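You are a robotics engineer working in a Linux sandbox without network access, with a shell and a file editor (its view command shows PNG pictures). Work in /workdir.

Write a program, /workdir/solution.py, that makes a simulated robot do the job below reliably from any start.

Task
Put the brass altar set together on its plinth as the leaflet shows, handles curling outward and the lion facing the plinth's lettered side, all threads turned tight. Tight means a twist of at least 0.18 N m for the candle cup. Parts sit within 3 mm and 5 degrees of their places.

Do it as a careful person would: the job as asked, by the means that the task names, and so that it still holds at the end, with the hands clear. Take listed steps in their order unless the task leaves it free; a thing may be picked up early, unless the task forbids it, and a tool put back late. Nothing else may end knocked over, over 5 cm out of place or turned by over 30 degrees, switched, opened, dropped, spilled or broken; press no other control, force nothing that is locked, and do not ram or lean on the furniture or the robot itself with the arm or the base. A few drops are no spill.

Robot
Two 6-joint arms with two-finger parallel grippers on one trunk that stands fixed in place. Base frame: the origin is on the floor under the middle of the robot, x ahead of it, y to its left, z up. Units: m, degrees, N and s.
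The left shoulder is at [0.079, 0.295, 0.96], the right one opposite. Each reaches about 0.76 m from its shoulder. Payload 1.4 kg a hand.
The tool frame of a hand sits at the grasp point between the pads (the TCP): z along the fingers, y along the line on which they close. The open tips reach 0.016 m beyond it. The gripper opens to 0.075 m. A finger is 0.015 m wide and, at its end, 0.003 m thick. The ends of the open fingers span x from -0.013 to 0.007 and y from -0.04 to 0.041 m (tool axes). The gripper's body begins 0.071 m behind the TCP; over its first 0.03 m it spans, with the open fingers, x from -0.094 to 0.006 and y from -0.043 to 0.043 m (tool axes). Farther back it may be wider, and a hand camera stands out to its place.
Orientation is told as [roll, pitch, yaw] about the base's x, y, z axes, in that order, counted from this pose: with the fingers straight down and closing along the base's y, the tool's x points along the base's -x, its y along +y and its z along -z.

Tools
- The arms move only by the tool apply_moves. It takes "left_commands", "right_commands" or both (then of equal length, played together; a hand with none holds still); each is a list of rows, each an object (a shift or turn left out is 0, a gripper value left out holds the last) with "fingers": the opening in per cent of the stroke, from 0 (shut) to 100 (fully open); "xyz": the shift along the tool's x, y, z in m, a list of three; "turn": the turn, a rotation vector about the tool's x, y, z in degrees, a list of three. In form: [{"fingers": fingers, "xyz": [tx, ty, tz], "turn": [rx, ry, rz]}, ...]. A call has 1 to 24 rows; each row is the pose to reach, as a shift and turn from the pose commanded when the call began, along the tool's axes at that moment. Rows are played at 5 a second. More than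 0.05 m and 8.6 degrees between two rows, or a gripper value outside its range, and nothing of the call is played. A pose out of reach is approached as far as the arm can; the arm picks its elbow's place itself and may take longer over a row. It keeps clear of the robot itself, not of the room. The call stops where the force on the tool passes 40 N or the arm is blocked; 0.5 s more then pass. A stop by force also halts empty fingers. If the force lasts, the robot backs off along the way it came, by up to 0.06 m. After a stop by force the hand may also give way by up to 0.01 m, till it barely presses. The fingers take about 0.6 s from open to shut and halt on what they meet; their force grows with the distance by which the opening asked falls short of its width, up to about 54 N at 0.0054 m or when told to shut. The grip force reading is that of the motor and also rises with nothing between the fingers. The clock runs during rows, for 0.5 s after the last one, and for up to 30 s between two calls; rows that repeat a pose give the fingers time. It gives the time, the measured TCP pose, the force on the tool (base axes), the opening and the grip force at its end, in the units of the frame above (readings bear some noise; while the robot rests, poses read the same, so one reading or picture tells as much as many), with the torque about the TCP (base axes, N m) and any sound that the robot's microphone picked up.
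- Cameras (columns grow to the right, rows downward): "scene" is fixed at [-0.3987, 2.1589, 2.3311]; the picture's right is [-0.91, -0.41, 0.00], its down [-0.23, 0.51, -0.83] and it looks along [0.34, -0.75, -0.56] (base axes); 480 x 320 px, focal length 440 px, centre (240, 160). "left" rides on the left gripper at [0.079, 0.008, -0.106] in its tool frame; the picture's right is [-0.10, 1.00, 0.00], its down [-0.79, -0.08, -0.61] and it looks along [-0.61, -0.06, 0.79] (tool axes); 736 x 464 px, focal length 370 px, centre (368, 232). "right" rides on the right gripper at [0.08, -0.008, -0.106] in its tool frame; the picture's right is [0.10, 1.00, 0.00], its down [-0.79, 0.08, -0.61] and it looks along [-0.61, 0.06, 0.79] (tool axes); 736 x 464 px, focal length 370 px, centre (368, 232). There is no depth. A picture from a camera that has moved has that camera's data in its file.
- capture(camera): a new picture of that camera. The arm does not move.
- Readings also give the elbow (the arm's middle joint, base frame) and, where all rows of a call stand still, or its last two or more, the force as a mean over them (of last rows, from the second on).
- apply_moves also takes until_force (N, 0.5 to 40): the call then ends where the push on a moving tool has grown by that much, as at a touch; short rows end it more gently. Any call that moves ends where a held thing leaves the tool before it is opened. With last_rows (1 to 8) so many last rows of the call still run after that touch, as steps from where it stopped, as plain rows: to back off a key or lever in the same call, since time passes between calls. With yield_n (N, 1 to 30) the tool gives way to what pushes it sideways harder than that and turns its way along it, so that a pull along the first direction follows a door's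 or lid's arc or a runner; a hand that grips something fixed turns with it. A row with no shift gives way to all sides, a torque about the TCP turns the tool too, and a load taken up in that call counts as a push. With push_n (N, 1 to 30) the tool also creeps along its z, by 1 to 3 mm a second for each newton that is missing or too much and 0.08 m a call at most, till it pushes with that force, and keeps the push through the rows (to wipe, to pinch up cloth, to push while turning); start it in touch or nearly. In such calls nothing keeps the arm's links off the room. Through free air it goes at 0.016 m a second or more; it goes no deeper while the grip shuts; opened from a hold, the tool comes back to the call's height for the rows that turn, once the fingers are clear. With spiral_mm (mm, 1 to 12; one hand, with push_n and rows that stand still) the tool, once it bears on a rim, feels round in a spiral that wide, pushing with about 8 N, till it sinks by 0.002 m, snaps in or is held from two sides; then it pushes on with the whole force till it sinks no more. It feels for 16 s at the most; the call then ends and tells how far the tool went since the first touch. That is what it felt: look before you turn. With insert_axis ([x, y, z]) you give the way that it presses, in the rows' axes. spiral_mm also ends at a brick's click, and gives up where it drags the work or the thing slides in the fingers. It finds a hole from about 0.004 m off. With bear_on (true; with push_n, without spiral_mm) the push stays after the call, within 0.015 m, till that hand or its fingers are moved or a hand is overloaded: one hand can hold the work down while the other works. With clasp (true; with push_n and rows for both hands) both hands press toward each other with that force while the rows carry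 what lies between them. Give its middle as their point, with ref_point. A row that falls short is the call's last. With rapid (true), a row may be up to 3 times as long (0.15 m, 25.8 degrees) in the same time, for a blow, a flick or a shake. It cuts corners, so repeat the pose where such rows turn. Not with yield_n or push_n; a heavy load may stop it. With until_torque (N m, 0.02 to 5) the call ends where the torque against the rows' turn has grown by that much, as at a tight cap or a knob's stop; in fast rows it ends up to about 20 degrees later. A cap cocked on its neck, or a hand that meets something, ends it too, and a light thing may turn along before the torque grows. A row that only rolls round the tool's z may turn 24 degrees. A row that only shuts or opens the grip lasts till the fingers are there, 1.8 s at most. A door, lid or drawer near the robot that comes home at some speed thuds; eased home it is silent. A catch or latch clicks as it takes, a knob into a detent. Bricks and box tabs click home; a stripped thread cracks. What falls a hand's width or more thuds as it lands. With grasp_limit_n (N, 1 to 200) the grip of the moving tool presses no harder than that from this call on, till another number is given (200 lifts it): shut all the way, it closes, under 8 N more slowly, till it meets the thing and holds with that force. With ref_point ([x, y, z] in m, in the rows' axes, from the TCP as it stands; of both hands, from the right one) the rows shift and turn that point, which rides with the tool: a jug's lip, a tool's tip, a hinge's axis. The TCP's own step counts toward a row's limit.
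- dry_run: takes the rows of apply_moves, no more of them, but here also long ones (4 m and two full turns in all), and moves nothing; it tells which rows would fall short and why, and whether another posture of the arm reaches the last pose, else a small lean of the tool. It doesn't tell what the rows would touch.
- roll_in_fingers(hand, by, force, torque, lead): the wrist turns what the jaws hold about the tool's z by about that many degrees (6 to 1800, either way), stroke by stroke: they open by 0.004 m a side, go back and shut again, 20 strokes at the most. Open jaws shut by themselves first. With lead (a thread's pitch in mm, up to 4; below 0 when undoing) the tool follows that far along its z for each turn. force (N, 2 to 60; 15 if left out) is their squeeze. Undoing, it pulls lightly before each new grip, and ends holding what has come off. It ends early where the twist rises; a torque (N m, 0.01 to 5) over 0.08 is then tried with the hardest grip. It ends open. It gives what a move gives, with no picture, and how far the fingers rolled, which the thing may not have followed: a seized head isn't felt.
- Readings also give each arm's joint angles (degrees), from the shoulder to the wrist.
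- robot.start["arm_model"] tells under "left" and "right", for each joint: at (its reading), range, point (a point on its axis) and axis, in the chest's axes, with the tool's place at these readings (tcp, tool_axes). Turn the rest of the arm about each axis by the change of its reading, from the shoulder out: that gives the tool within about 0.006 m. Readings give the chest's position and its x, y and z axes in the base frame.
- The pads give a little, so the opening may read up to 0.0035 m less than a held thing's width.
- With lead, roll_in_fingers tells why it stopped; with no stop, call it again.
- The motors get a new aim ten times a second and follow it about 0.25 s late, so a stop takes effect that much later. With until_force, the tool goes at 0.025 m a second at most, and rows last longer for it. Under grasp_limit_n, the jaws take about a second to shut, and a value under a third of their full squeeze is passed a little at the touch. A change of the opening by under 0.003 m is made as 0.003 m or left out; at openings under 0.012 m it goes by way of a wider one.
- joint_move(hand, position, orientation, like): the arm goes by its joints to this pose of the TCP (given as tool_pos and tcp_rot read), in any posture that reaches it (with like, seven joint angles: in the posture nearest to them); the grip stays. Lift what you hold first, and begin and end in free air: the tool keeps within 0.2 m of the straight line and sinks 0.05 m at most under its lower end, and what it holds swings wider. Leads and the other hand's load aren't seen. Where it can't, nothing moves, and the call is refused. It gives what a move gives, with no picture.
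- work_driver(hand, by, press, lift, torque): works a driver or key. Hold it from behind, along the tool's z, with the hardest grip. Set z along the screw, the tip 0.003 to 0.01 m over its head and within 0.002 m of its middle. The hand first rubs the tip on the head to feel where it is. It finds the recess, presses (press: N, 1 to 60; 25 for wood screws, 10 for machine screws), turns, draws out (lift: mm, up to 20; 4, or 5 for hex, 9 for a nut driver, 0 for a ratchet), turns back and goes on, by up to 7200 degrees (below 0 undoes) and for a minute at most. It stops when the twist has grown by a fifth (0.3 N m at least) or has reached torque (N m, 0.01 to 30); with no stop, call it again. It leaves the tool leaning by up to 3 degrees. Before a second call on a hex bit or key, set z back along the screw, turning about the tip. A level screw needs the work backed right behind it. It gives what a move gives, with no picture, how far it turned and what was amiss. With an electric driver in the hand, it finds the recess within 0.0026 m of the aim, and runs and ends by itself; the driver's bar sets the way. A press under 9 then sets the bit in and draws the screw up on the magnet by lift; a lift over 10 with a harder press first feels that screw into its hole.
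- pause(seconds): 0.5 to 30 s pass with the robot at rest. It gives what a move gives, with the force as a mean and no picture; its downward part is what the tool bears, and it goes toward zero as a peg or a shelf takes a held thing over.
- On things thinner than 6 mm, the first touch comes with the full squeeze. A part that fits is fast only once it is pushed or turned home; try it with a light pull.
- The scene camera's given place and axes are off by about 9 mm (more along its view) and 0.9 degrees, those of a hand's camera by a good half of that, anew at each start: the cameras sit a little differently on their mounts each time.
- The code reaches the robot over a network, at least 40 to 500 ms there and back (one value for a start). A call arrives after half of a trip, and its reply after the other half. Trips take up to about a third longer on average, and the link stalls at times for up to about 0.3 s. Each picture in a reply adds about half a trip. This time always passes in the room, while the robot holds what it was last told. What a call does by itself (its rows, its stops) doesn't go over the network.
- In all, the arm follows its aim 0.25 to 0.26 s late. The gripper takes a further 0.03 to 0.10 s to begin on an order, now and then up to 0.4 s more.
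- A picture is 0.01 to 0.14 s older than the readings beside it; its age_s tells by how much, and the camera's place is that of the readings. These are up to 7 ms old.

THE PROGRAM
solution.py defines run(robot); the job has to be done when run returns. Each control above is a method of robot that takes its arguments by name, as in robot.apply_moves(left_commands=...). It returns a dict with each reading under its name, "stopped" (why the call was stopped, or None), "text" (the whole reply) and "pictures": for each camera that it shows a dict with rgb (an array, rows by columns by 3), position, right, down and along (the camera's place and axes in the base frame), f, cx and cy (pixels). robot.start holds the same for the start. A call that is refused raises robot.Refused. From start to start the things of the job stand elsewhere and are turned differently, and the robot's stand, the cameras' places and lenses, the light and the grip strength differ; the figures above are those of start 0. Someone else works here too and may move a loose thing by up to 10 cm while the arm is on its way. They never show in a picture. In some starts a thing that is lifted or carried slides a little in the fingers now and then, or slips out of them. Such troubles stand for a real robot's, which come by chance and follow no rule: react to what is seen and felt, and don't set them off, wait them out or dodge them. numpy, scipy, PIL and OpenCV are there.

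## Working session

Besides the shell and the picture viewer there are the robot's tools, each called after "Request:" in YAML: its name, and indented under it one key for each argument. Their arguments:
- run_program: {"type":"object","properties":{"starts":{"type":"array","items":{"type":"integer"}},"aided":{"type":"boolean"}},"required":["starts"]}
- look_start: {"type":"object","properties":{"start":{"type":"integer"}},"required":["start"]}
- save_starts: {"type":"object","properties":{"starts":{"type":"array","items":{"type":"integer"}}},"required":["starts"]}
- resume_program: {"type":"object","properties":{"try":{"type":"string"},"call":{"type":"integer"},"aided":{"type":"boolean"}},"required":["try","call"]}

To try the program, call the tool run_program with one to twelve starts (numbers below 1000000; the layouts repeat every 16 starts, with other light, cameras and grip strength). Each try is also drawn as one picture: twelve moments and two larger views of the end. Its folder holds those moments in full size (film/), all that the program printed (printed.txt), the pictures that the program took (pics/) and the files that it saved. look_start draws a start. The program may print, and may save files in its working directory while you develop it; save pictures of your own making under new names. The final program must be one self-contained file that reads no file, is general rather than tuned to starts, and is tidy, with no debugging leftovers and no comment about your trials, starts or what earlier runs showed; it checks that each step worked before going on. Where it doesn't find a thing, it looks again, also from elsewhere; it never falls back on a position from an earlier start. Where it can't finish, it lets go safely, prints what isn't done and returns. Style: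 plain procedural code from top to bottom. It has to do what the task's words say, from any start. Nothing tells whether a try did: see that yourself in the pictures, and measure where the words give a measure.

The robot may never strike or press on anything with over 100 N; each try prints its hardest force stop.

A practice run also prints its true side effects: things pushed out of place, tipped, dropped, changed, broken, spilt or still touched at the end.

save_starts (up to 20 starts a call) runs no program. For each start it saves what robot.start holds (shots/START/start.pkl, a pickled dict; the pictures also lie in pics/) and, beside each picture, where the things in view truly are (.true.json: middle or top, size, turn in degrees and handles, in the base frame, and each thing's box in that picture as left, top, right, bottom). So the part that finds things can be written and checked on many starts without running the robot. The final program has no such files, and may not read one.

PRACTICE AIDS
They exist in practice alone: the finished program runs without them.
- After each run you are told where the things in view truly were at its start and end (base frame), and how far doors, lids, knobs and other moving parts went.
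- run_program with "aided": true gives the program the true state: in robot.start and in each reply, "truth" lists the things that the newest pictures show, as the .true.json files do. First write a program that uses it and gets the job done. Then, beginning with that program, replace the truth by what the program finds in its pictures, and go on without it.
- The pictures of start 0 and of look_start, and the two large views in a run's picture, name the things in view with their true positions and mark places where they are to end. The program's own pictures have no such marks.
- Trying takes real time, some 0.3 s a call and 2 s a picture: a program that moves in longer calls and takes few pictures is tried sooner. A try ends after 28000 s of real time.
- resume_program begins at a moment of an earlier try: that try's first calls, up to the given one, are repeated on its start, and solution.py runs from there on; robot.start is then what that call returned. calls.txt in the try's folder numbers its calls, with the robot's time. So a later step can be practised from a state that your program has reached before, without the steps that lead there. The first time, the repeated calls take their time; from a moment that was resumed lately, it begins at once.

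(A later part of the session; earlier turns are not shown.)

```bash
cd /workdir; cat dev/p9_run.py; cat dev/p2_shapes.py
```

```text
# ---------------------------------------------------------------- recovering


def forget(name):
    trace("forget", name)  # DEV
    for part in with_riders(name):
        del FRAMES[part]


def put_away(hand):
    """Set whatever a hand holds down on a free spot, feeling for the table."""
    name = held(hand)
    if holds(hand):
        model, turns = FRAMES[name]["model"], turn("z", np.arange(0, 360, 15)) @ pose(world(name)[:3, :3])
        low = apply(turns[0], model["hull"])[:, 2].min() - apply(turns[0], model["centre"])[2]
        poses = combine(shift(*np.transpose(free_spots(name, 20))), shift(z=-low), turns, shift(*-model["centre"]))
        widths = np.full(len(poses), ARMS[hand]["width"])
        costs = stance_costs(hand, tool_for(name, shift(z=0.01) @ poses), widths, name, 0.04)
        costs += np.linalg.norm((poses - world(name))[:, :3, 3], axis=1) + np.arange(len(poses)) / len(poses)
        if not np.isfinite(costs.min()):
            raise Setback("there is no spot for the %s" % name)
        park(other(hand))
        travel(hand, tool_for(name, shift(z=0.04) @ poses[costs.argmin()]))
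        lower(hand, name, poses[costs.argmin()], 0.028, 0.02)
    put(name, world(name), "table")
    STATE["doubted"].add(name)
    let_go(hand)


def refind_plinth(views):
    """Make sure of the plinth's place, and search for it if it has been moved."""
    riders = with_riders("plinth")
    if sum(lock_on(dict(view), riders) for view in views) > 1 and "plinth" not in STATE["doubted"]:
        return
    sightings = sight_plinth(views)
    if sightings:
        seen = np.median([T for _, T in sightings], 0)
        put("plinth", shift(*seen[:2, 3], table_height()) @ turn("z", heading(seen[:, 0])), "table")
        fit([dict(view) for view, _ in sightings], riders, {"plinth": ON_TABLE}, (6.0, 4.0, 2.5, 1.6), 0.4)


def confirm(views, name, T):
    """Whether a part is to be seen at or near a pose; if so it is taken to be there."""
    frame = FRAMES.get(name)
    add_frame(name, "table", inverse(world("table")) @ T, PARTS[name])
    share, count, _ = best_fit(views, name, [T], 4 * ANYHOW)
    trace("  confirm", name, share, count)  # DEV
    if share > 0.7 and count > 40:
        put(name, world(name), "table")
        return True
    FRAMES.pop(name)
    FRAMES.update({name: frame} if frame else {})
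    return False


def review(views):
    """Check every part against a round of views, and search them for those that are not where they were."""
    refind_plinth(views)
    trusted = [name for name in known() if name not in STATE["doubted"]]
    views = [view for view in views if lock_on(view, trusted + PLINTH)]
    if not views:
        return False
    free = {"plinth": LYING, **{name: looseness(name) for name in known()}}
    found = fit(views, known() + PLINTH, free, (2.5, 1.6, 1.0), 0.3)
    trace("review", len(views), " ".join("%s %.2f/%d" % (n, f[0], f[1]) for n, f in found.items()))  # DEV
    STATE["doubted"].update(name for name in known() if amiss(found, name))
    for name in PARTS:
        if name in FRAMES and name in STATE["doubted"]:
            if confirm(views, name, world(name)):
                STATE["doubted"].discard(name)
            else:
                forget(name)
        if not seated(name) and PLACES[name][0] in FRAMES:
            if name not in FRAMES and confirm(views, name, goal_of(name)) and height_over_place(name) < -0.004:
                forget(name)
            if name in FRAMES and sits_well(name):
                count_as_seated(name)
    identify(views)
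    for name in known():
        if FRAMES[name]["parent"] == "table":
            lay_down(name)
    STATE["doubted"].clear()
    return not missing()


def survey():
    """Look over the whole table, from other places each time, until every part is accounted for."""
    STATE["surveys"] += 1
    nudge_all(SIDES, -np.array([FRAMES[hand]["drift"] for hand in SIDES]))
    for hand in SIDES:
        if held(hand):
            put_away(hand)
        move_fingers(hand, STROKE)
    attempt = STATE["surveys"] - 1
    if not review(look_round("left", attempt) + look_round("right", attempt)):
        raise Setback("the %s cannot be found" % (" and the ".join(missing()) or "plinth"))


# ---------------------------------------------------------------- the job


def carry_out(name, move):
    """Take a part and carry it as far as one planned move goes."""
    hand = move["grip"]["hand"]
    trace("MOVE", name, hand, move["to"], move["cost"], 1e3 * move["grip"]["width"], 180 - lean(world(name) @ move["grip"]["grasp"]), 180 - lean(move["pose"] @ move["grip"]["grasp"]))  # DEV
    if held(hand) != name:
        take(name, move["grip"])
    if move["to"] == "table":
        set_down(hand, name, move["pose"])
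    elif move["to"] == "other hand":
        park(other(hand))
        travel(hand, tool_for(name, move["pose"]))
        check_held([hand], name)
        take(name, move["taker"])
    else:
        seat(hand, name, move["pose"])


def make_way(name):
    """Draw a part that no grip can take to a handier place, or else clear a neighbour away. Tells whether it did."""
    hand, T, pull = drawing_stroke(name)
    if hand:
        trace("DRAW", name, hand, 180 - lean(T), pull * 1e3, apply(world(name), MODELS[PARTS[name]]["centre"]) * 1e3)  # DEV
        draw_nearer(name, hand, T, pull)
        return True
    for part in sorted(known(), key=lambda part: gap(world(part), world(name))[0])[1:]:
        if FRAMES[part]["parent"] == "table" and gap(world(part), world(name))[0] < 0.13:
            move = plan(part, taking_costs(part))
            if np.isfinite(move["cost"]):
                carry_out(part, move)
                return True
    return False


def unfinished():
    return [name for name in PARTS if not seated(name) or PARTS[name] == "candle cup" and name not in STATE["tight"]]


def next_step():
    """Do the next thing that the leaflet asks for, or first fetch a part that it would put out of reach."""
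    left, holding = unfinished(), [held(hand) for hand in SIDES if held(hand)]
    checkpoint(left[0], globals())  # DEV
    if holding not in ([], left[:1]) or any(held(hand) and not holds(hand) for hand in SIDES):
        return survey()
    if seated(left[0]):
        return screw_tight(left[0])
    for k, name in enumerate(left):
        if k and not holding and not seated(name) and apply(inverse(world("plinth")), world(name)[:3, 3])[1] > -0.06:
            move = plan_ahead(name, left[:k])
            if move and np.isfinite(move["cost"]):
                return carry_out(name, move)
            if move and make_way(name):
                return None
    move = plan(left[0])
    if np.isfinite(move["cost"]):
        carry_out(left[0], move)
    elif holding or not make_way(left[0]):
        raise Lost(left[0], "cannot be brought to its place from where it seems to be")


def get_bearings(robot):
    """Calibrate from a round of views, taken anew from elsewhere where that fails. Tells whether it worked."""
    for attempt in range(4):
        FRAMES.clear()
        set_up_arms(robot)
        try:
            for hand in SIDES:
                move_fingers(hand, STROKE)
            calibrate(look_round("left", attempt) + look_round("right", attempt))
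            pair_off()
            return True
        except Exception as trouble:
            trace("SETBACK", traceback.format_exc())  # DEV
            print("Setback:", trouble)
    return False


def assemble():
    """Work through the leaflet, looking the table over anew whenever something is in doubt, and at the end."""
    setbacks, unsure = [], False
    for _ in range(90):
        try:
            if unsure or missing() or STATE["doubted"] or not unfinished():
                survey()
                unsure = False
                if not unfinished():
                    return
            else:
                next_step()
        except Exception as trouble:
            trace("SETBACK", trouble if isinstance(trouble, Setback) else traceback.format_exc())  # DEV
            print("Setback:", trouble)
            setbacks.append(unfinished()[:1])
            if isinstance(trouble, Lost):
                STATE["doubted"].add(trouble.name)
            unsure = unsure or not isinstance(trouble, Setback) or setbacks.count(setbacks[-1]) % 3 == 0
            if len(setbacks) > 20 or setbacks.count(setbacks[-1]) > 12:
                return


def withdraw():
    """Set down what the hands still hold, and draw both arms back."""
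    for action, hand in [(put_away, hand) for hand in SIDES if held(hand)] + [(park, hand) for hand in SIDES]:
        try:
            action(hand)
        except Exception as trouble:
            print("Setback:", trouble)


def run(robot):
    build_models()
    STATE.update(failures=[], tight=set(), doubted=set(), surveys=0, random=np.random.default_rng(0))
    robot = Spy(robot)  # DEV
    if resumed(robot, globals()): experiment(globals()) or assemble()  # DEV
    else:  # DEV
     if get_bearings(robot):  # DEV
        assemble()  # DEV
    #FINAL if get_bearings(robot):
    #FINAL     assemble()
    withdraw()
    print("Not done: " + ", ".join(unfinished()) if unfinished() else "The altar set is put together.")

# ---------------------------------------------------------------- the things, in mm, each on its own foot

LEG_HEADINGS = (-90, 30, 150)
PLINTH_TOP = 27.0
SOCKET_X, SOCKET_TOP = 49.4, 66.0


def plinth_solids():
    """The lettered side faces -y."""
    edge = [(2 * np.cos(a) - 2, PLINTH_TOP - 2 + 2 * np.sin(a)) for a in np.radians(np.arange(0, 91, 18))]
    frame = [(-1, 27), (0, 27), (0, 33.6), (-3.2, 33.6), (-5.1, 31.3), (-5.1, 27), (-1, 27)]
    return [moulding(rectangle(174.9, 54.9), [(-5, 4), (0, 4)] + edge + [(-5, PLINTH_TOP)])] + \
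        [moulding(rectangle(30.8, 30.8), frame, shift(x)) for x in (-130, 130)]


def ring_solids():
    ring = [(11, 27), (12.1, 27), (12.1, 32.7), (8.9, 32.7), (6.8, 29.8), (6.8, 27), (11, 27)]
    return [lathe(ring, turn("z", a) @ shift(32), 40) for a in LEG_HEADINGS]


def censer_solids():
    body = [(0, 22), (16, 22.5)] + curve([(25, 26), (31, 31), (38.2, 38), (42, 46), (43.7, 52.2)]) + \
        [(44.5, 53.2), (44.5, 54.6)] + curve([(43.7, 55.5), (41.1, 63), (36.4, 70), (27.7, 77.4)]) + \
        [(27.7, 94.4), (29, 95.9), (29, 97), (24.5, 97), (23.3, 92), (23.3, 51.5), (0, 51.5)]
    socket = [(-7, 47.8), (0, 47.8), (0, SOCKET_TOP), (-1.7, SOCKET_TOP), (-3.1, 62.5), (-3.1, 51), (-7, 51)]
    leg = [(0, 0), (3.6, 0)] + curve([(6, 2), (5.9, 6), (5.2, 12), (4.9, 18), (5.7, 24), (8.1, 30)]) + [(0, 36)]
    return [lathe(body)] + [moulding(rectangle(7.4, 7.4), socket, shift(x)) for x in (-SOCKET_X, SOCKET_X)] + \
        [lathe(leg, turn("z", a) @ shift(32), 24) for a in LEG_HEADINGS]


def ash_cup_solids():
    return [lathe([(0, 0), (19.7, 0), (22.4, 2.7), (22.4, 34), (29, 34), (29, 46), (20.8, 46), (19.6, 42.1),
                   (19.6, 3), (0, 3)])]


def handle_solids():
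    """The curl points along +x."""
    inner = [(4.1, 15.1), (3.4, 30.1), (-3.5, 48.2), (-2.3, 63.2), (4.6, 74.5), (15.8, 77.5)]
    outer = [(14.7, 83.2), (0.6, 79.9), (-8.6, 65.4), (-9.7, 48.3), (-2.9, 30.1), (-4.1, 15.1)]
    return [moulding(inner + outer, slab(-7, 7), turn("x", 90)),
            lathe([(0, -7.5), (5.6, -7.5), (5.6, 7.5), (0, 7.5)], turn("x", 90) @ shift(15.6, 77.2), 32),
            moulding(rectangle(4.1, 4), [(-3, 0), (-0.9, 0), (0, 1.5), (0, 16), (-3, 16)])]


def lid_solids():
    """The lion faces -y."""
    dome = [(0, 0), (17, 0), (18.5, 1.5), (18.5, 8), (28.9, 8)] + \
        curve([(28.9, 10.9), (26.7, 15), (23.3, 19), (18.4, 23), (13.9, 26.3)]) + [(0, 26.3)]
    lion = [spheroid((0, -4.6, 54.2), 8.4), spheroid((0, -12.6, 52.4), 4.8), spheroid((0, -2.9, 39.5), 8.1, 8.6),
            spheroid((0, 4.7, 33), 8.6, 10, (0, 1, 0)), spheroid((0, 13.9, 44.1), 3.4, 8.9, (0, 0.26, 1))]
    lion += [spheroid((7.5 * k, -2.9, 61.3), 1.5, 3.1) for k in (-1, 1)]
    lion += [spheroid((5.1 * k, -9.1, 33.3), 2.5, 8.5) for k in (-1, 1)]
    lion += [spheroid((8 * np.sin(a), 1.1, 52.2 + 8 * np.cos(a)), 2.7) for a in np.radians(np.arange(-3, 4) * 41.3)]
    return [lathe(dome)] + lion


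def candlestick_solids():
    stem = [(0, 4)] + curve([(21.5, 10.7), (20.4, 15), (17.1, 20), (12.3, 24.6), (6.4, 28)]) + \
        [(6.4, 29), (10.4, 32), (10.4, 32.8), (6.4, 37.1)] + \
        curve([(8.5, 42), (11.2, 48), (12.5, 54), (12.8, 60), (10.5, 66), (8.5, 72), (7.8, 80), (7.6, 90)]) + \
        [(8.8, 95.1), (12, 99.5), (12, 104.2), (3.9, 104.2), (3.9, 130), (2.3, 131.7), (0, 131.7)]
    return [moulding(rectangle(24.8, 24.8), [(-5, 0), (0, 0), (0, 7.3), (-1.6, 10.7), (-5, 10.7)]),
            lathe(stem, sectors=48)]


def pan_solids():
    return [lathe([(4.2, 0), (27, 0), (36, 5.9), (36, 7.2), (25.8, 1.9), (11.9, 1.9), (11.9, 16), (4.2, 16), (4.2, 0)])]


def candle_cup_solids():
    return [lathe([(4.6, 10), (4.6, 0), (11.3, 0), (13.5, 13.7), (14.7, 17.9), (14.8, 32.8), (15.8, 37), (10.7, 37),
                   (10.7, 17.3), (4.6, 17.3), (4.6, 10)], sectors=48)]


def dressed_candlestick_solids():
    """A candlestick with its drip pan and its candle cup on it."""
    riders = zip(pan_solids() + candle_cup_solids(), (104.2, 122))
    return candlestick_solids() + [dict(solid, T=shift(z=height)) for solid, height in riders]


def leaflet_solids():
    return [moulding([(-97, 0), (97, 0), (10, 265), (2, 265)], slab(-210, 210), turn("x", 90))]


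# A finger's cross-sections in the tool frame: z, x from and to, inner and outer face.
FINGER = [(-60, -90, 6.5, 4.7, 26.3), (-44, -66, 6.4, 3.8, 20.2), (-28, -48.3, 6.2, 2.9, 13.5),
          (-12, -33.6, 6.1, 1.8, 7.1), (-2, -19.3, 6, 0, 5.5), (6, -13.2, 6, 0, 4), (14, -4.9, 5.9, -0.1, 2.6)]

# Kind: its solids, the step of its distance grid, and its material.
SHAPES = {
    "plinth": (plinth_solids, 1.2, "wood"),
    "rings": (ring_solids, 0.8, "brass"),
    "censer": (censer_solids, 1.0, "brass"),
    "ash cup": (ash_cup_solids, 0.8, "copper"),
    "handle": (handle_solids, 0.6, "brass"),
    "lid": (lid_solids, 0.8, "brass"),
    "candlestick": (candlestick_solids, 0.8, "brass"),
    "drip pan": (pan_solids, 0.6, "brass"),
    "candle cup": (candle_cup_solids, 0.6, "brass"),
    "dressed candlestick": (dressed_candlestick_solids, 1.0, "brass"),
    "block": (lambda: [box(-45, 45, -15.5, 15.5, 0, 20), box(-61, 61, -11, 11, 0, 3)], 1.5, "wood"),
    "leaflet": (leaflet_solids, 5.0, "paper"),
    "finger +": (lambda: [stack(FINGER)], 1.0, "grey"),
    "finger -": (lambda: [stack([(z, a, b, -d, -c) for z, a, b, c, d in FINGER])], 1.0, "grey"),
    "palm": (lambda: [box(-94, 10, -66, 66, -92, -57), box(-73, -15, -29, 29, -200, -92)], 3.0, "grey"),
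}
MODELS = {}

# How many turns about its own axis leave a kind of part as it was; a round one is tried in 24.
FOLDS = {"censer": 1, "ash cup": 24, "handle": 1, "lid": 1, "candlestick": 4, "drip pan": 24, "candle cup": 24,
         "dressed candlestick": 4}

# In the leaflet's order: each part, what it sits on, its pose there, and how far it is lowered into it.
PLACES = {
    "censer": ("plinth", shift(z=PLINTH_TOP * MM), 0.006),
    "ash cup": ("censer", shift(z=0.063), 0.034),
    "handle 1": ("censer", shift(0.0494, 0, 0.051), 0.015),
    "handle 2": ("censer", shift(-0.0494, 0, 0.051) @ turn("z", 180), 0.015),
    "lid": ("ash cup", shift(z=0.038), 0.008),
    "candlestick 1": ("plinth", shift(0.13, 0, PLINTH_TOP * MM), 0.007),
    "candlestick 2": ("plinth", shift(-0.13, 0, PLINTH_TOP * MM), 0.007),
    "drip pan 1": ("candlestick 1", shift(z=0.1042), 0.027),
    "drip pan 2": ("candlestick 2", shift(z=0.1042), 0.027),
    "candle cup 1": ("candlestick 1", shift(z=0.1202), 0.011),
    "candle cup 2": ("candlestick 2", shift(z=0.1202), 0.011),
}
PARTS = {name: name.rstrip(" 12") for name in PLACES}


def symmetries(kind):
    return turn("z", np.arange(FOLDS[kind]) * 360 / FOLDS[kind])


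def headings(kind, rest, step=15):
    """A rest pose turned about the vertical, in all the ways that differ."""
    return turn("z", np.arange(0, 360 / (FOLDS[kind] if abs(rest[2, 2]) > 0.99 else 1), step)) @ rest


def rest_poses(kind):
    """The poses in which a part lies still on a level surface, with its centre over the origin."""
    centre = MODELS[kind]["centre"]
    planes = ConvexHull(MODELS[kind]["hull"] - centre).equations
    planes = planes[((-planes[:, 3:] * planes[:, :3]) @ planes[:, :3].T + planes[:, 3]).max(1) < 1e-5]
    rests = []
    for plane in planes[np.argsort(-planes[:, 3])]:
        if all((symmetries(kind)[:, :3, :3] @ plane[:3] @ T[2, :3]).min() > -np.cos(np.radians(20)) for T in rests):
            R = Rotation.align_vectors([-UP], [plane[:3]])[0].as_matrix()
            rests.append(pose(R, -plane[3] * UP - R @ centre))
    return rests


def build_models():
    for kind, (solids, step, paint) in SHAPES.items():
        MODELS[kind] = dict(build_model(solids(), step), paint=paint)
    for kind in FOLDS:
        MODELS[kind]["rests"] = rest_poses(kind)
    unshaded = MODELS["plinth"]["p"][:, 2] > 0.02
    MODELS["plinth"].update({key: MODELS["plinth"][key][unshaded] for key in ("p", "piece", "n1", "n2", "crease")})
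```

```bash
cd /workdir; grep -E "SCREWED|review" runs/047_start46/trace.txt | tail -4 | cut -c1-500; echo; ls runs/047_start46/; tail -30 runs/047_start46/printed.txt; echo; grep -n -E "MOVE lid|SETB|seated|misfit lid" runs/047_start47/trace.txt | cut -c1-200
```

```text
[457 749 1948] review 11 censer 0.75/786 ash cup 0.93/51 handle 1 0.95/329 handle 2 0.98/362 lid 0.82/350 candlestick 1 0.91/713 candlestick 2 0.90/629 drip pan 1 0.00/494 drip pan 2 0.95/302 candle cup 1 0.98/265 candle cup 2 0.97/268 plinth 0.95/654 rings 0.78/375
[685 1266 3042] SCREWED candle cup 1 True -0.16
[818 1668 3901] SCREWED candle cup 2 True -0.28
[845 1702 3984] review 10 censer 0.75/748 ash cup 0.87/51 handle 1 0.96/284 handle 2 0.97/353 lid 0.89/334 candlestick 1 0.87/499 candlestick 2 0.85/386 drip pan 1 0.98/297 drip pan 2 0.98/202 candle cup 1 0.86/119 candle cup 2 0.95/125 plinth 0.93/594 rings 0.78/354

calls.log
calls.txt
ck
film
film.png
obs
pics
printed.txt
snaps
solution.py
trace.txt
Setback: the drip pan 1 is not where it should be
The altar set is put together.

166:[75 141 722]   misfit lid [171.92 154.57 -38.87] 66.35
218:[142 272 1076] seated? [ 0.73  0.08 -0.94] 2.15
255:[190 347 1230] seated? [ 0.73 -0.16 -0.13] 0.65
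296:[253 464 1481] seated? [-0.   -0.86  0.28] 1.92
349:[332 605 1745] seated? [-0.01  1.34  0.55] 1.39
354:[337 611 1762] MOVE lid left place 0.51 58.00 30.00 29.87
361:[352 646 1811] SETBACK the left arm was stopped on its way: stopped in row 4 (left hand): the held thing left the tool; the commanded pose is now the measured one
399:[382 690 1936] MOVE lid left place 0.51 58.00 30.00 29.76
422:[419 776 2078] seated? [ 0.95 -1.79  5.26] 0.77
441:[442 810 2165] seated? [-0.52  0.53  5.31] 1.08
462:[466 845 2248] seated? [-0.75  0.86  5.24] 0.77
480:[488 877 2325] seated? [-0.33 -0.72  5.19] 0.58
499:[510 909 2408] seated? [-0.32  0.01  4.93] 1.24
501:[513 913 2422] SETBACK the lid does not go into its place
503:[513 913 2422] MOVE lid left place 0.08 58.00 29.45 29.71
522:[537 958 2517] seated? [-0.27  0.22  5.13] 1.41
540:[558 992 2604] seated? [0.37 0.88 5.48] 0.28
560:[581 1027 2704] seated? [-0.31 -0.32  5.29] 0.75
579:[603 1059 2780] seated? [0.95 0.25 5.21] 0.74
597:[624 1092 2857] seated? [-0.44 -0.9   5.46] 0.60
599:[627 1096 2872] SETBACK the lid does not go into its place
647:[680 1178 2990]   misfit lid [ -53.85  265.17 -128.88] 16.02
655:[680 1178 2991] MOVE lid left place 0.03 20.00 30.00 29.46
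678:[714 1248 3108] seated? [ 0.85  0.43 -0.51] 0.10
681:[719 1254 3125]   misfit lid [ 0.61  0.35 -0.51] 0.53
707:[757 1326 3248] seated? [0.71 0.6  1.46] 1.11
737:[802 1421 3431] seated? [-1.    0.87  3.24] 1.88
756:[825 1462 3532] seated? [-1.09 -0.18  3.53] 2.71
775:[848 1500 3621] seated? [-1.08  0.68  3.2 ] 2.73
794:[871 1536 3697] seated? [-1.7   0.63  3.74] 3.80
813:[894 1573 3785] seated? [-1.1   0.01  3.39] 1.88
815:[897 1577 3806] SETBACK the candlestick 2 does not go into its place
836:[921 1632 3902] seated? [-0.21 -0.48  1.78] 2.33
871:[967 1707 4054] seated? [ 1.24  0.56 -0.24] 0.05
907:[1014 1785 4241] seated? [ 1.16  0.22 -0.67] 0.94
936:[1057 1859 4420] seated? [ 1.09 -0.23  0.29] 0.58
1023:[1192 2264 5529] seated? [ 0.67 -0.09 -0.58] 1.35
```

```bash
cd /workdir; cat dev/p5_motion.py; cat dev/devtools.py
```

```text
# ---------------------------------------------------------------- clearance


def hand_spheres(opening):
    """Centres, radii and wanted extra room of spheres that fill a hand, in its tool frame."""
    levels, spheres = np.array(FINGER), []
    for z in (14.7, 10, 4, -3, -12, -23, -36, -50):
        back, front, inner, outer = (np.interp(z, levels[:, 0], levels[:, k]) for k in range(1, 5))
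        r = (outer - inner) / 2
        for x in np.linspace(back + r - 1, front - r + 1, min(6, int((front - back) / max(4, 2.2 * r)) + 1)):
            spheres += [(x, k * (opening / MM / 2 + inner + r), z, r, (14.7 - z) / 20) for k in (-1, 1)]
    wide = max(30, opening / MM / 2 + 12)
    spheres += [(x, y, -76, 19, 5) for x in np.linspace(-78, -8, 4) for y in np.linspace(-wide, wide, 5)]
    spheres += [(-44, 0, z, 32, 6) for z in (-105, -135, -166)] + [(x, 0, -125, 9, 5) for x in (0, 16, 32, 48, 64)]
    spheres += [(85, y, -118, 17, 3) for y in (-8, 8)]
    spheres = np.array(spheres) * MM
    return spheres[:, :3], spheres[:, 3], spheres[:, 4]


def coarse_skin(kind, spacing=0.009):
    skin = MODELS[kind]["skin"]
    return skin[np.unique(np.floor(skin / spacing), axis=0, return_index=True)[1]]


def arm_spheres(hand, q, opening, load=None):
    """World centres (poses x spheres x 3) and padded radii for an arm, its hand and points that it carries."""
    frames = joint_frames(hand, q)
    centres, radii, extra = hand_spheres(opening)
    links = [apply(frames[1], [(0, 0, z) for z in (0.12, 0.19, 0.264)]),
             apply(frames[2], [(x, 0, 0.06) for x in np.linspace(0.03, 0.245, 6)]),
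             apply(frames[3], [(0.04, 0, 0.03), (0.074, 0, 0.045)]), apply(frames[4], [(0, 0, 0)])]
    load = np.zeros((0, 3)) if load is None else load
    points = np.concatenate(links + [apply(frames[-1], np.vstack([centres, load]))], 1)
    return points, np.r_[np.full(12, 0.048), radii + extra, np.full(len(load), 1.5 * MM)]


def carried(hand):
    """Points on what a hand holds, in its tool frame; or None."""
    skins = [apply(inverse(world(hand)) @ world(part), coarse_skin(PARTS[part])) for part in with_riders(held(hand))]
    return np.vstack(skins) if skins else None


def room_from_things(points, radii, names, furniture=True):
    """How far each sphere is from the table, the robot's trunk and the named things, up to a few centimetres."""
    room = np.maximum(points[..., 0] - 0.15, points[..., 2] - STATE["chest"][2, 3] + 0.05) - radii
    room = np.minimum(room, np.hypot(points[..., 0], points[..., 1]) - 0.1 - radii)
    room = np.minimum(room, points[..., 2] - table_height() - radii) if furniture else np.ones(room.shape)
    radii = np.broadcast_to(radii, room.shape)
    for name in names:
        model, W = FRAMES[name]["model"], world(name)
        middle, size = apply(W, (model["low"] + model["high"]) / 2), np.linalg.norm(model["high"] - model["low"]) / 2
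        near = np.sum((points - middle) ** 2, -1) < (size + radii + 0.03) ** 2
        if near.any():
            room[near] = np.minimum(room[near], model_distance(model, apply(inverse(W), points[near])) - radii[near])
    return room


def room_between(points, radii, other_points, other_radii):
    room = np.full(points.shape[:-1], 1.0)
    near = ((points > other_points.min(0) - 0.22) & (points < other_points.max(0) + 0.22)).all(-1)
    for group in (other_radii > 0.03, other_radii <= 0.03) if near.any() else ():
        d, k = cKDTree(other_points[group]).query(points[near], 6)
        room[near] = np.minimum(room[near], (d - other_radii[group][k]).min(1))
    return room - radii


def room_between_arms(points, radii, other_points, other_radii):
    """The robot keeps more room round its links than their size, most of all at the elbows."""
    berth = np.array([20, 35, 50, 55, 50, 35, 25, 20, 20, 20, 20, 20]) * MM + 0.006 * min(STATE["balks"], 4)
    return room_between(points, np.r_[radii[:12] + berth, radii[12:]], other_points.reshape(-1, 3),
                        np.tile(np.r_[other_radii[:12] + berth, other_radii[12:]], len(other_points)))


def clearance(hand, q, opening, load=None, skip=(), mind_other=True):
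    """The least room round an arm for each row of joint angles."""
    points, radii = arm_spheres(hand, q, opening, load)
    room = room_from_things(points, radii, obstacles(*skip)).min(1)
    lens = apply(joint_frames(hand, q)[-1], [(0.085, 0, -0.118), (0, 0, 0)])
    room = np.minimum(room, np.linalg.norm(lens[:, :, None] - points[:, None, :9], axis=3).min((1, 2)) - 0.075)
    if load is not None:
        room = np.minimum(room, inside_table(points[:, -len(load):].mean(1)))
    if mind_other:
        there, sizes = arm_spheres(other(hand), joints(other(hand))[None], ARMS[other(hand)]["opening"],
                                   carried(other(hand)))
        room = np.minimum(room, room_between_arms(points, radii, there, sizes).min(1) - 0.004)
    return room


# ---------------------------------------------------------------- moves


def play(hand, poses, heed=0.65, **options):
    """Lead the tool through the poses; returns why it was stopped, or None.

    Rows count from the last command, which the soft joints miss; each call makes up the share heed of that miss."""
    aims = joint_frames(hand, solve_joints(hand, np.array(poses))[0] - joint_errors(hand))[-1]
    aims = list(inverse(ARMS[hand]["offset"]) @ aims)
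    while aims:
        now = ARMS[hand]["pose"]
        now = now @ from_twist((1 - heed) * to_twist(inverse(now) @ ARMS[hand].pop("aimed", now)))
        aims = [T for A, B in zip([now] + aims, aims) for T in between(A, B, 0.048, 8.4)]
        count = len(aims) % 24 or 24
        twists = [to_twist(inverse(now) @ T) for T in aims[:count]]
        rows = [dict(xyz=x[:3].tolist(), turn=np.degrees(x[3:]).tolist()) for x in twists]
        reply = STATE["robot"].apply_moves(**{hand + "_commands": rows}, **options)
        take_readings(reply)
        if "out of reach" in reply["text"]: trace("SHORT", reply["text"].split("out of reach")[1][:170].split("\n")[0])  # DEV
        if reply["stopped"]:
            trace("stopped", reply["stopped"][:70])  # DEV
            return reply["stopped"]
        if "would meet" in reply["text"] or gap(ARMS[hand]["pose"], aims[count - 1])[0] > 0.025:
            STATE["balks"] += 1
            return "it fell short of its aim"
        if "out of reach" not in reply["text"]:
            ARMS[hand]["aimed"] = aims[count - 1]
        aims = aims[count:]
    return None


def between(A, B, step=0.02, angle=6.0):
    """Poses along the straight way from A to B."""
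    distance, degrees = gap(A, B)
    x, count = to_twist(inverse(A) @ B), int(max(distance / step, degrees / angle)) + 1
    return [A @ from_twist(x * (k + 1) / count) for k in range(count)]


def glide(hand, goal, step=0.02, **options):
    """A straight move that has to get through."""
    stopped = play(hand, between(joint_frames(hand, joints(hand))[-1], goal, step), **options)
    if stopped:
        raise Setback("the %s arm was stopped: %s" % (hand, stopped))


def settle(hand, goal, tolerance, tries=5, **options):
    """Repeat small moves until the joints' friction has let the tool come close to the goal."""
    for _ in range(tries):
        distance, degrees = gap(world(hand), goal)
        if distance < tolerance and degrees < 1.0:
            return
        glide(hand, goal, 0.01, **options)


def joint_path(hand, corners, step):
    """Joint angles along straight lines in joint space, a row's length apart."""
    path = []
    for a, b in zip(corners, corners[1:]):
        q = a + np.linspace(0, 1, 81)[:, None] * (b - a)
        T = joint_frames(hand, q)[-1]
        cosine = (np.sum(T[1:, :3, :3] * T[:-1, :3, :3], (1, 2)) - 1) / 2
        rows = np.r_[0, np.cumsum(np.maximum(np.linalg.norm(np.diff(T[:, :3, 3], axis=0), axis=1) / step,
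                                             np.degrees(np.arccos(np.clip(cosine, -1, 1))) / 7.5))]
        share = np.interp(np.linspace(0, rows[-1], int(rows[-1]) + 2)[1:], rows, np.linspace(0, 1, 81))
        path += list(a + share[:, None] * (b - a))


def find_path(hand, T):
    """Joint angles along a free way to a tool pose, direct or over higher and nearer postures; or None."""
    start, random, load, opening = joints(hand), np.random.default_rng(0), carried(hand), ARMS[hand]["opening"]
    goal, step = solve_joints(hand, T)[0], 0.04 if load is None else 0.025
    ends = joint_frames(hand, np.array([start, goal]))[-1]
    ends_room = clearance(hand, np.array([start, goal]), opening, load)
    ways = [[start, goal]]
    for k in range(260):
        size = 0.25 + k / 130
        lifts = [np.minimum(random.uniform(0, 0.11) * size, 0.25) * UP
                 - random.uniform(0, 0.06) * size * unit((T - shoulder(hand))[:3, 3] * [1, 1, 0]) for T in ends]
        vias = [solve_joints(hand, shift(*lift) @ T)[0] for lift, T in zip(lifts, ends)]
        if k % 3 == 2:
            vias.insert(1, np.mean(vias, 0) + size * random.normal([0, -12, 5, 0, 0, 0], [8, 8, 10, 12, 10, 15]))
        ways.append([start] + [np.clip(q, LIMITS[:, 0] + 4, LIMITS[:, 1] - 4) for q in vias] + [goal])
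    best = (-1.0, None)
    for corners in ways:
        path = joint_path(hand, corners, step / 2)
        away = np.linalg.norm(joint_frames(hand, path)[-1][:, None, :3, 3] - ends[:, :3, 3], axis=2)
        spare = (clearance(hand, path, opening, load) - np.minimum((ends_room + 0.3 * away).min(1), 0.025)).min()
        if spare > -0.002:
            return joint_path(hand, corners, step)
        best = max(best, (spare, corners), key=lambda way: way[0])
    return joint_path(hand, best[1], step) if best[0] > -0.012 else None


def edge_away(hand):
    """Make the short straight move that gains an arm the most room."""
    steps = unit(np.random.default_rng(0).normal(size=(80, 1, 3))) * np.array([[0.008], [0.016], [0.028], [0.04]])
    poses = pose(p=steps) @ world(hand)
    q, margin = solve_joints(hand, poses)
    room = clearance(hand, q.reshape(-1, 6), ARMS[hand]["opening"], carried(hand)).reshape(-1, 4)
    glide(hand, poses[np.argmax(room.min(1) + np.minimum(room[:, -1], 0.03) - (margin.min(1) < 0)), -1], 0.008)


def travel(hand, goal):
    """Go to a tool pose through free air."""
    path = find_path(hand, goal)
    if path is None:
        edge_away(hand)
        path = find_path(hand, goal)
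    if path is None:
        raise Setback("no free way for the %s arm" % hand)
    stopped = play(hand, joint_frames(hand, path)[-1])
    if stopped:
        raise Setback("the %s arm was stopped on its way: %s" % (hand, stopped))


def park(hand):
    """Draw an arm back beside the trunk."""
    rest = joint_frames(hand, PARKED + joint_errors(hand))[-1]
    if gap(world(hand), rest)[0] > 0.02:
        travel(hand, rest)


def move_fingers(hand, opening, **options):
    rows = [dict(fingers=float(np.clip(100 * opening / STROKE, 0, 100)))]
    take_readings(STATE["robot"].apply_moves(**{hand + "_commands": rows}, **options))

"""dev-only helpers"""
import pickle, time, os, sys
import numpy as np, cv2
cv2.setNumThreads(1)
np.set_printoptions(precision=2,suppress=True,linewidth=200)
LOG=dict(f=None,t0=time.time(),n=0,t=0,echo=False)
def trace(*a):
    a=[('%.2f'%x if isinstance(x,(float,np.floating)) else x) for x in a]
    if LOG['echo']: return print('[%.1f]'%(time.time()-LOG['t0']),*a)
    if LOG['f'] is None: LOG['f']=open('trace.txt','w')
    print('[%d %.0f %.0f]'%(LOG['n'],LOG['t'],time.time()-LOG['t0']),*a,file=LOG['f'],flush=True)
class Spy:
    def __init__(s,robot): s.r=robot; s.start=robot.start; s.Refused=robot.Refused
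    def __getattr__(s,k):
        def f(**kw):
            LOG['n']+=1; r=getattr(s.r,k)(**kw); LOG['t']=r.get('time',LOG['t']); LOG['last']=r
            if k!='capture' and 'left_ft_force' in r:
                if 'c' not in LOG: LOG['c']=open('calls.log','w')
                h='right' if 'right_commands' in kw or kw.get('hand')=='right' else 'left'
                print(LOG['n'],h,len(kw.get(h+'_commands',[])),*[r[h+x] for x in('_ft_force','_ft_torque','_joint angles','_opening')],(r['stopped'] or '')[:60],file=LOG['c'],flush=True)
            return r
        return f
def snap(views,focus,G):
    """overlay pictures, upright"""
    if LOG['echo']: return
    os.makedirs('snaps',exist_ok=True); c0=time.process_time()
    for k,v in enumerate(G['each'](views)):
        im=v['rgb'][:,:,::-1].copy()
        for n in G['known']()+G['PLINTH']:
            l=G['outline'](v,n,4)
            if l:
                for u,o in zip(l['u'],l['outer']): cv2.circle(im,tuple(np.int32(u*16)),12,(255,255,0) if o else (255,0,255),-1,cv2.LINE_AA,4)
        im=im[::-1,::-1].copy(); cv2.putText(im,'%d %s'%(LOG['n'],focus),(5,455),0,0.7,(0,0,255),2)
        cv2.imwrite('snaps/%04d%s.jpg'%(LOG['n'],'abcdefghijklmnop'[k]),im)
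def checkpoint(tag,G):
    if LOG['echo']: return
    os.makedirs('ck',exist_ok=True)
    F={n:{k:x for k,x in f.items() if k!='model'} for n,f in G['FRAMES'].items()}
    S={k:x for k,x in G['STATE'].items() if k not in('robot','reply')}
    pickle.dump((F,G['ARMS'],S,LOG['n']),open('ck/%04d.pkl'%LOG['n'],'wb')); trace('CK',tag)
def load_ck(path,G):
    F,A,S,n,*rest=pickle.load(open(path,'rb')); G['FRAMES'].clear()
    for k,f in F.items(): G['FRAMES'][k]=dict(f,model=G['MODELS'].get(f['kind']))
    G['ARMS'].update(A); G['STATE'].update(dict(balks=0,random=np.random.default_rng(0)),**S); LOG['n']=n; return rest
def resumed(robot,G):
    if not robot.start['time']>0.5: return False
    load_ck(open('/workdir/tmp/resume.txt').read().strip(),G); G['STATE']['robot']=robot; G['take_readings'](robot.start); [a.pop('aimed',None) for a in G['ARMS'].values()]; return True
def dump(views,focus,wide,G):
    if LOG['echo']: return
    os.makedirs('obs',exist_ok=True)
    F={n:{k:x for k,x in f.items() if k!='model'} for n,f in G['FRAMES'].items()}
    S={k:x for k,x in G['STATE'].items() if k not in('robot','reply')}
    pickle.dump((F,G['ARMS'],S,LOG['n'],[(cv2.imencode('.png',v['rgb'])[1],v['hand'],v['readings']) for v in views],focus,wide),open('obs/%04d.pkl'%LOG['n'],'wb'))
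def experiment(G):
    if not os.path.exists('/workdir/tmp/exp_on'): return False
    exec(open('/workdir/tmp/exp.py').read(),G); return True
```

```bash
cd /workdir; sed -n 399,441p runs/047_start47/trace.txt | cut -c1-220; ls runs/047_start47/snaps | awk '$1>"0395" && $1<"0445"' | tr '\n' ' '; cat tmp/sh.py
```

```text
[382 690 1936] MOVE lid left place 0.51 58.00 30.00 29.76
[387 724 1967]   see [1.42 1.42] candle cup 2 0.74/75 lid 0.84/212 [ 0.13 -0.06  0.09 -0.07 -0.47  0.37] [ 1.91  1.22 -0.17 -0.11 -0.07 -3.89]
[389 726 1972]   see [1.39] lid 0.81/258 [ 0.08 -0.1   0.07  0.08 -0.04  0.13] [ 1.14  1.69 -0.02 -0.08  0.12 -4.37]
[393 731 1978] grasp error [-0.09 -0.07  0.43  0.08  0.05  0.  ]
[394 733 1980] closed 56.80 58.00 54.90
[396 735 1984]   see [1.44 1.41] lid 0.84/270 [0. 0. 0. 0. 0. 0.] [ 0.67  0.04 -0.94  0.89  0.08  1.96]
[398 744 1998]   watch 1.71 0.25 [-0.46 -0.79  0.4 ] 0.01
[401 749 2013]   see [1.46 1.46] censer 0.77/201 ash cup 0.93/52 handle 1 0.70/58 handle 2 0.89/35 lid 0.84/270 plinth 0.91/151 [-0.05  0.03 -0.13  0.06  0.51  0.06] [ 0.15  0.13  0.23  0.2   0.42 -0.16] [ 0.11 -0.02 -0.
[404 754 2022]   see [1.51] censer 0.81/223 ash cup 0.92/34 handle 1 0.73/59 handle 2 0.89/33 lid 0.87/254 plinth 0.93/150 [-0.12  0.09 -0.1   0.07  0.49  0.02] [ 0.16  0.13  0.23  0.2   0.42 -0.22] [ 0.18  0.01 -0.41  0
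[404 754 2023]   lower [-1.32  1.99 17.02] 0.00 0.98 [2.2, -1.2, -0.3]
[405 758 2027]   lower [-0.09  0.85 15.83] 0.81 0.56 [-2.3, 1.6, -1.8]
[406 759 2029]   lower [ 0.96 -0.33 14.69] 1.26 0.46 [0.6, -0.2, 0.1]
[407 760 2030]   lower [-0.51 -0.59 10.29] -1.76 0.18 [2.2, 0.5, -0.7]
[408 761 2032]   lower [-0.27 -0.51  8.98] -0.20 0.10 [2.3, -0.6, -0.6]
[409 762 2034]   lower [-0.19 -0.02  7.28] 0.11 0.10 [2.0, -0.7, -1.0]
[410 763 2035]   lower [-0.14 -0.82  6.07] 0.89 0.22 [-0.1, -0.1, -0.7]
[411 764 2037]   lower [ 0.63 -1.03  5.44] 2.27 0.38 [0.6, -0.1, 3.2]
[412 765 2040]   lower [ 1.04 -0.79  5.03] 3.86 0.50 [1.6, 1.1, 5.7]
[413 766 2043]   lower [ 1.14 -0.39  5.03] 4.50 0.55 [-0.1, -0.5, 4.9]
[414 769 2051]   lower [ 1.71 -1.48  5.11] 4.58 0.66 [2.2, 0.0, 5.1]
[415 772 2058]   lower [ 1.75 -1.41  4.97] 4.37 0.66 [2.3, 0.2, 2.9]
[416 775 2067]   lower [ 1.62 -1.99  4.84] 4.37 0.44 [2.8, 0.0, 3.4]
[419 776 2077]   see [1.47] censer 0.79/271 ash cup 0.86/19 handle 1 0.73/56 handle 2 0.92/36 lid 0.81/219 plinth 0.96/155 [-0.1   0.13 -0.11  0.    0.31  0.01] [ 0.09  0.18  0.23  0.17  0.35 -0.15] [ 0.22  0.01 -0.3   0
[419 776 2078] seated? [ 0.95 -1.79  5.26] 0.77
[422 781 2097]   see [1.47 1.44] censer 0.78/198 ash cup 0.92/46 handle 1 0.71/56 handle 2 0.92/35 lid 0.83/272 plinth 0.93/145 [-0.11  0.16 -0.09  0.07  0.35 -0.01] [ 0.12  0.23  0.23  0.09  0.37 -0.14] [ 0.11 -0.01 -0.
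[425 786 2110]   see [1.46] censer 0.79/210 ash cup 0.92/35 handle 1 0.75/56 handle 2 0.92/36 lid 0.82/260 plinth 0.91/149 [-0.03  0.16 -0.14  0.08  0.33  0.  ] [ 0.15  0.22  0.25  0.08  0.41 -0.16] [-0.17 -0.   -0.01  0
[425 786 2110]   lower [-2.1  -1.25 17.64] 0.00 0.62 [4.3, -1.0, -1.0]
[426 790 2116]   lower [-0.04 -2.08 18.26] 2.62 0.50 [1.0, 0.8, -0.8]
[427 791 2117]   lower [ 0.2  -1.47 15.33] 0.38 0.33 [1.8, 1.0, -1.0]
[428 792 2119]   lower [ 0.19 -0.51 12.4 ] -0.74 0.16 [2.7, -0.8, -1.1]
[429 793 2120]   lower [-0.56  0.79 10.12] -0.65 0.25 [1.5, -0.3, -1.2]
[430 794 2122]   lower [-0.23  0.37 10.02] -0.03 0.06 [1.5, 0.2, -1.6]
[431 795 2123]   lower [ 0.75 -0.13  9.79] 1.76 0.21 [-1.1, 0.3, -0.1]
[432 796 2125]   lower [0.44 0.26 7.79] 0.88 0.21 [1.9, -0.4, -1.2]
[433 797 2126]   lower [ 0.47 -0.25  5.78] 0.87 0.33 [1.0, -0.2, 0.0]
[434 798 2128]   lower [1.33 0.13 4.96] 2.05 0.53 [1.6, -0.5, 4.3]
[435 799 2131]   lower [ 2.35 -0.68  4.43] 3.52 0.86 [1.7, 0.1, 4.9]
[436 800 2134]   lower [2.75 0.14 4.06] 4.13 0.62 [-3.9, 0.2, 3.5]
[437 803 2141]   lower [ 2.19 -1.21  4.36] 4.80 0.76 [0.6, 1.0, 6.0]
[438 806 2148]   lower [ 1.73 -0.85  4.48] 4.62 0.65 [1.0, 0.8, 5.6]
[439 809 2155]   lower [ 1.3  -0.79  4.47] 4.49 0.49 [1.3, -0.3, 5.7]
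[442 810 2165]   see [1.45] censer 0.79/288 ash cup 0.78/15 handle 1 0.72/60 handle 2 0.93/37 lid 0.81/212 plinth 0.93/160 rings 0.67/6 [ 0.03  0.06 -0.1  -0.    0.35 -0.01] [ 0.06  0.21  0.22  0.16  0.32 -0.17] [-0.49 -
[442 810 2165] seated? [-0.52  0.53  5.31] 1.08
0396a.jpg 0401a.jpg 0401b.jpg 0404a.jpg 0404b.jpg 0419a.jpg 0419b.jpg 0422a.jpg 0422b.jpg 0425a.jpg 0425b.jpg 0442a.jpg 0442b.jpg # montage of snaps: sh.py RUNPREFIX first last [cols scale]
import sys,glob,cv2,numpy as np,os
d=sorted(glob.glob('/workdir/runs/%s*'%sys.argv[1]))[0]
fs=sorted(glob.glob(d+'/snaps/*.jpg'))
sel=[]
for a in sys.argv[2].split(','):
    lo,hi=(a.split('-')*2)[:2]; sel+=[f for f in fs if int(lo)<=int(os.path.basename(f)[:4])<=int(hi)]
cols=int(sys.argv[3]) if len(sys.argv)>3 else 3; sc=float(sys.argv[4]) if len(sys.argv)>4 else 0.6
ims=[cv2.resize(cv2.imread(f),None,fx=sc,fy=sc,interpolation=cv2.INTER_AREA if sc<1 else cv2.INTER_CUBIC) for f in sel]
while len(ims)%cols: ims.append(np.zeros_like(ims[0]))
cv2.imwrite('/workdir/tmp/m.png',np.vstack([np.hstack(ims[r:r+cols]) for r in range(0,len(ims),cols)])); print(len(sel))
```

```bash
cd /workdir; python3 - <<'E'
import cv2,numpy as np
a=cv2.imread('runs/047_start47/snaps/0442a.jpg');b=cv2.imread('runs/047_start47/snaps/0442b.jpg')
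cv2.imwrite('tmp/m.png',np.vstack([cv2.resize(x,None,fx=1.5,fy=1.5,interpolation=cv2.INTER_CUBIC) for x in (a,b)]))
E
```

```text
(no output)
```

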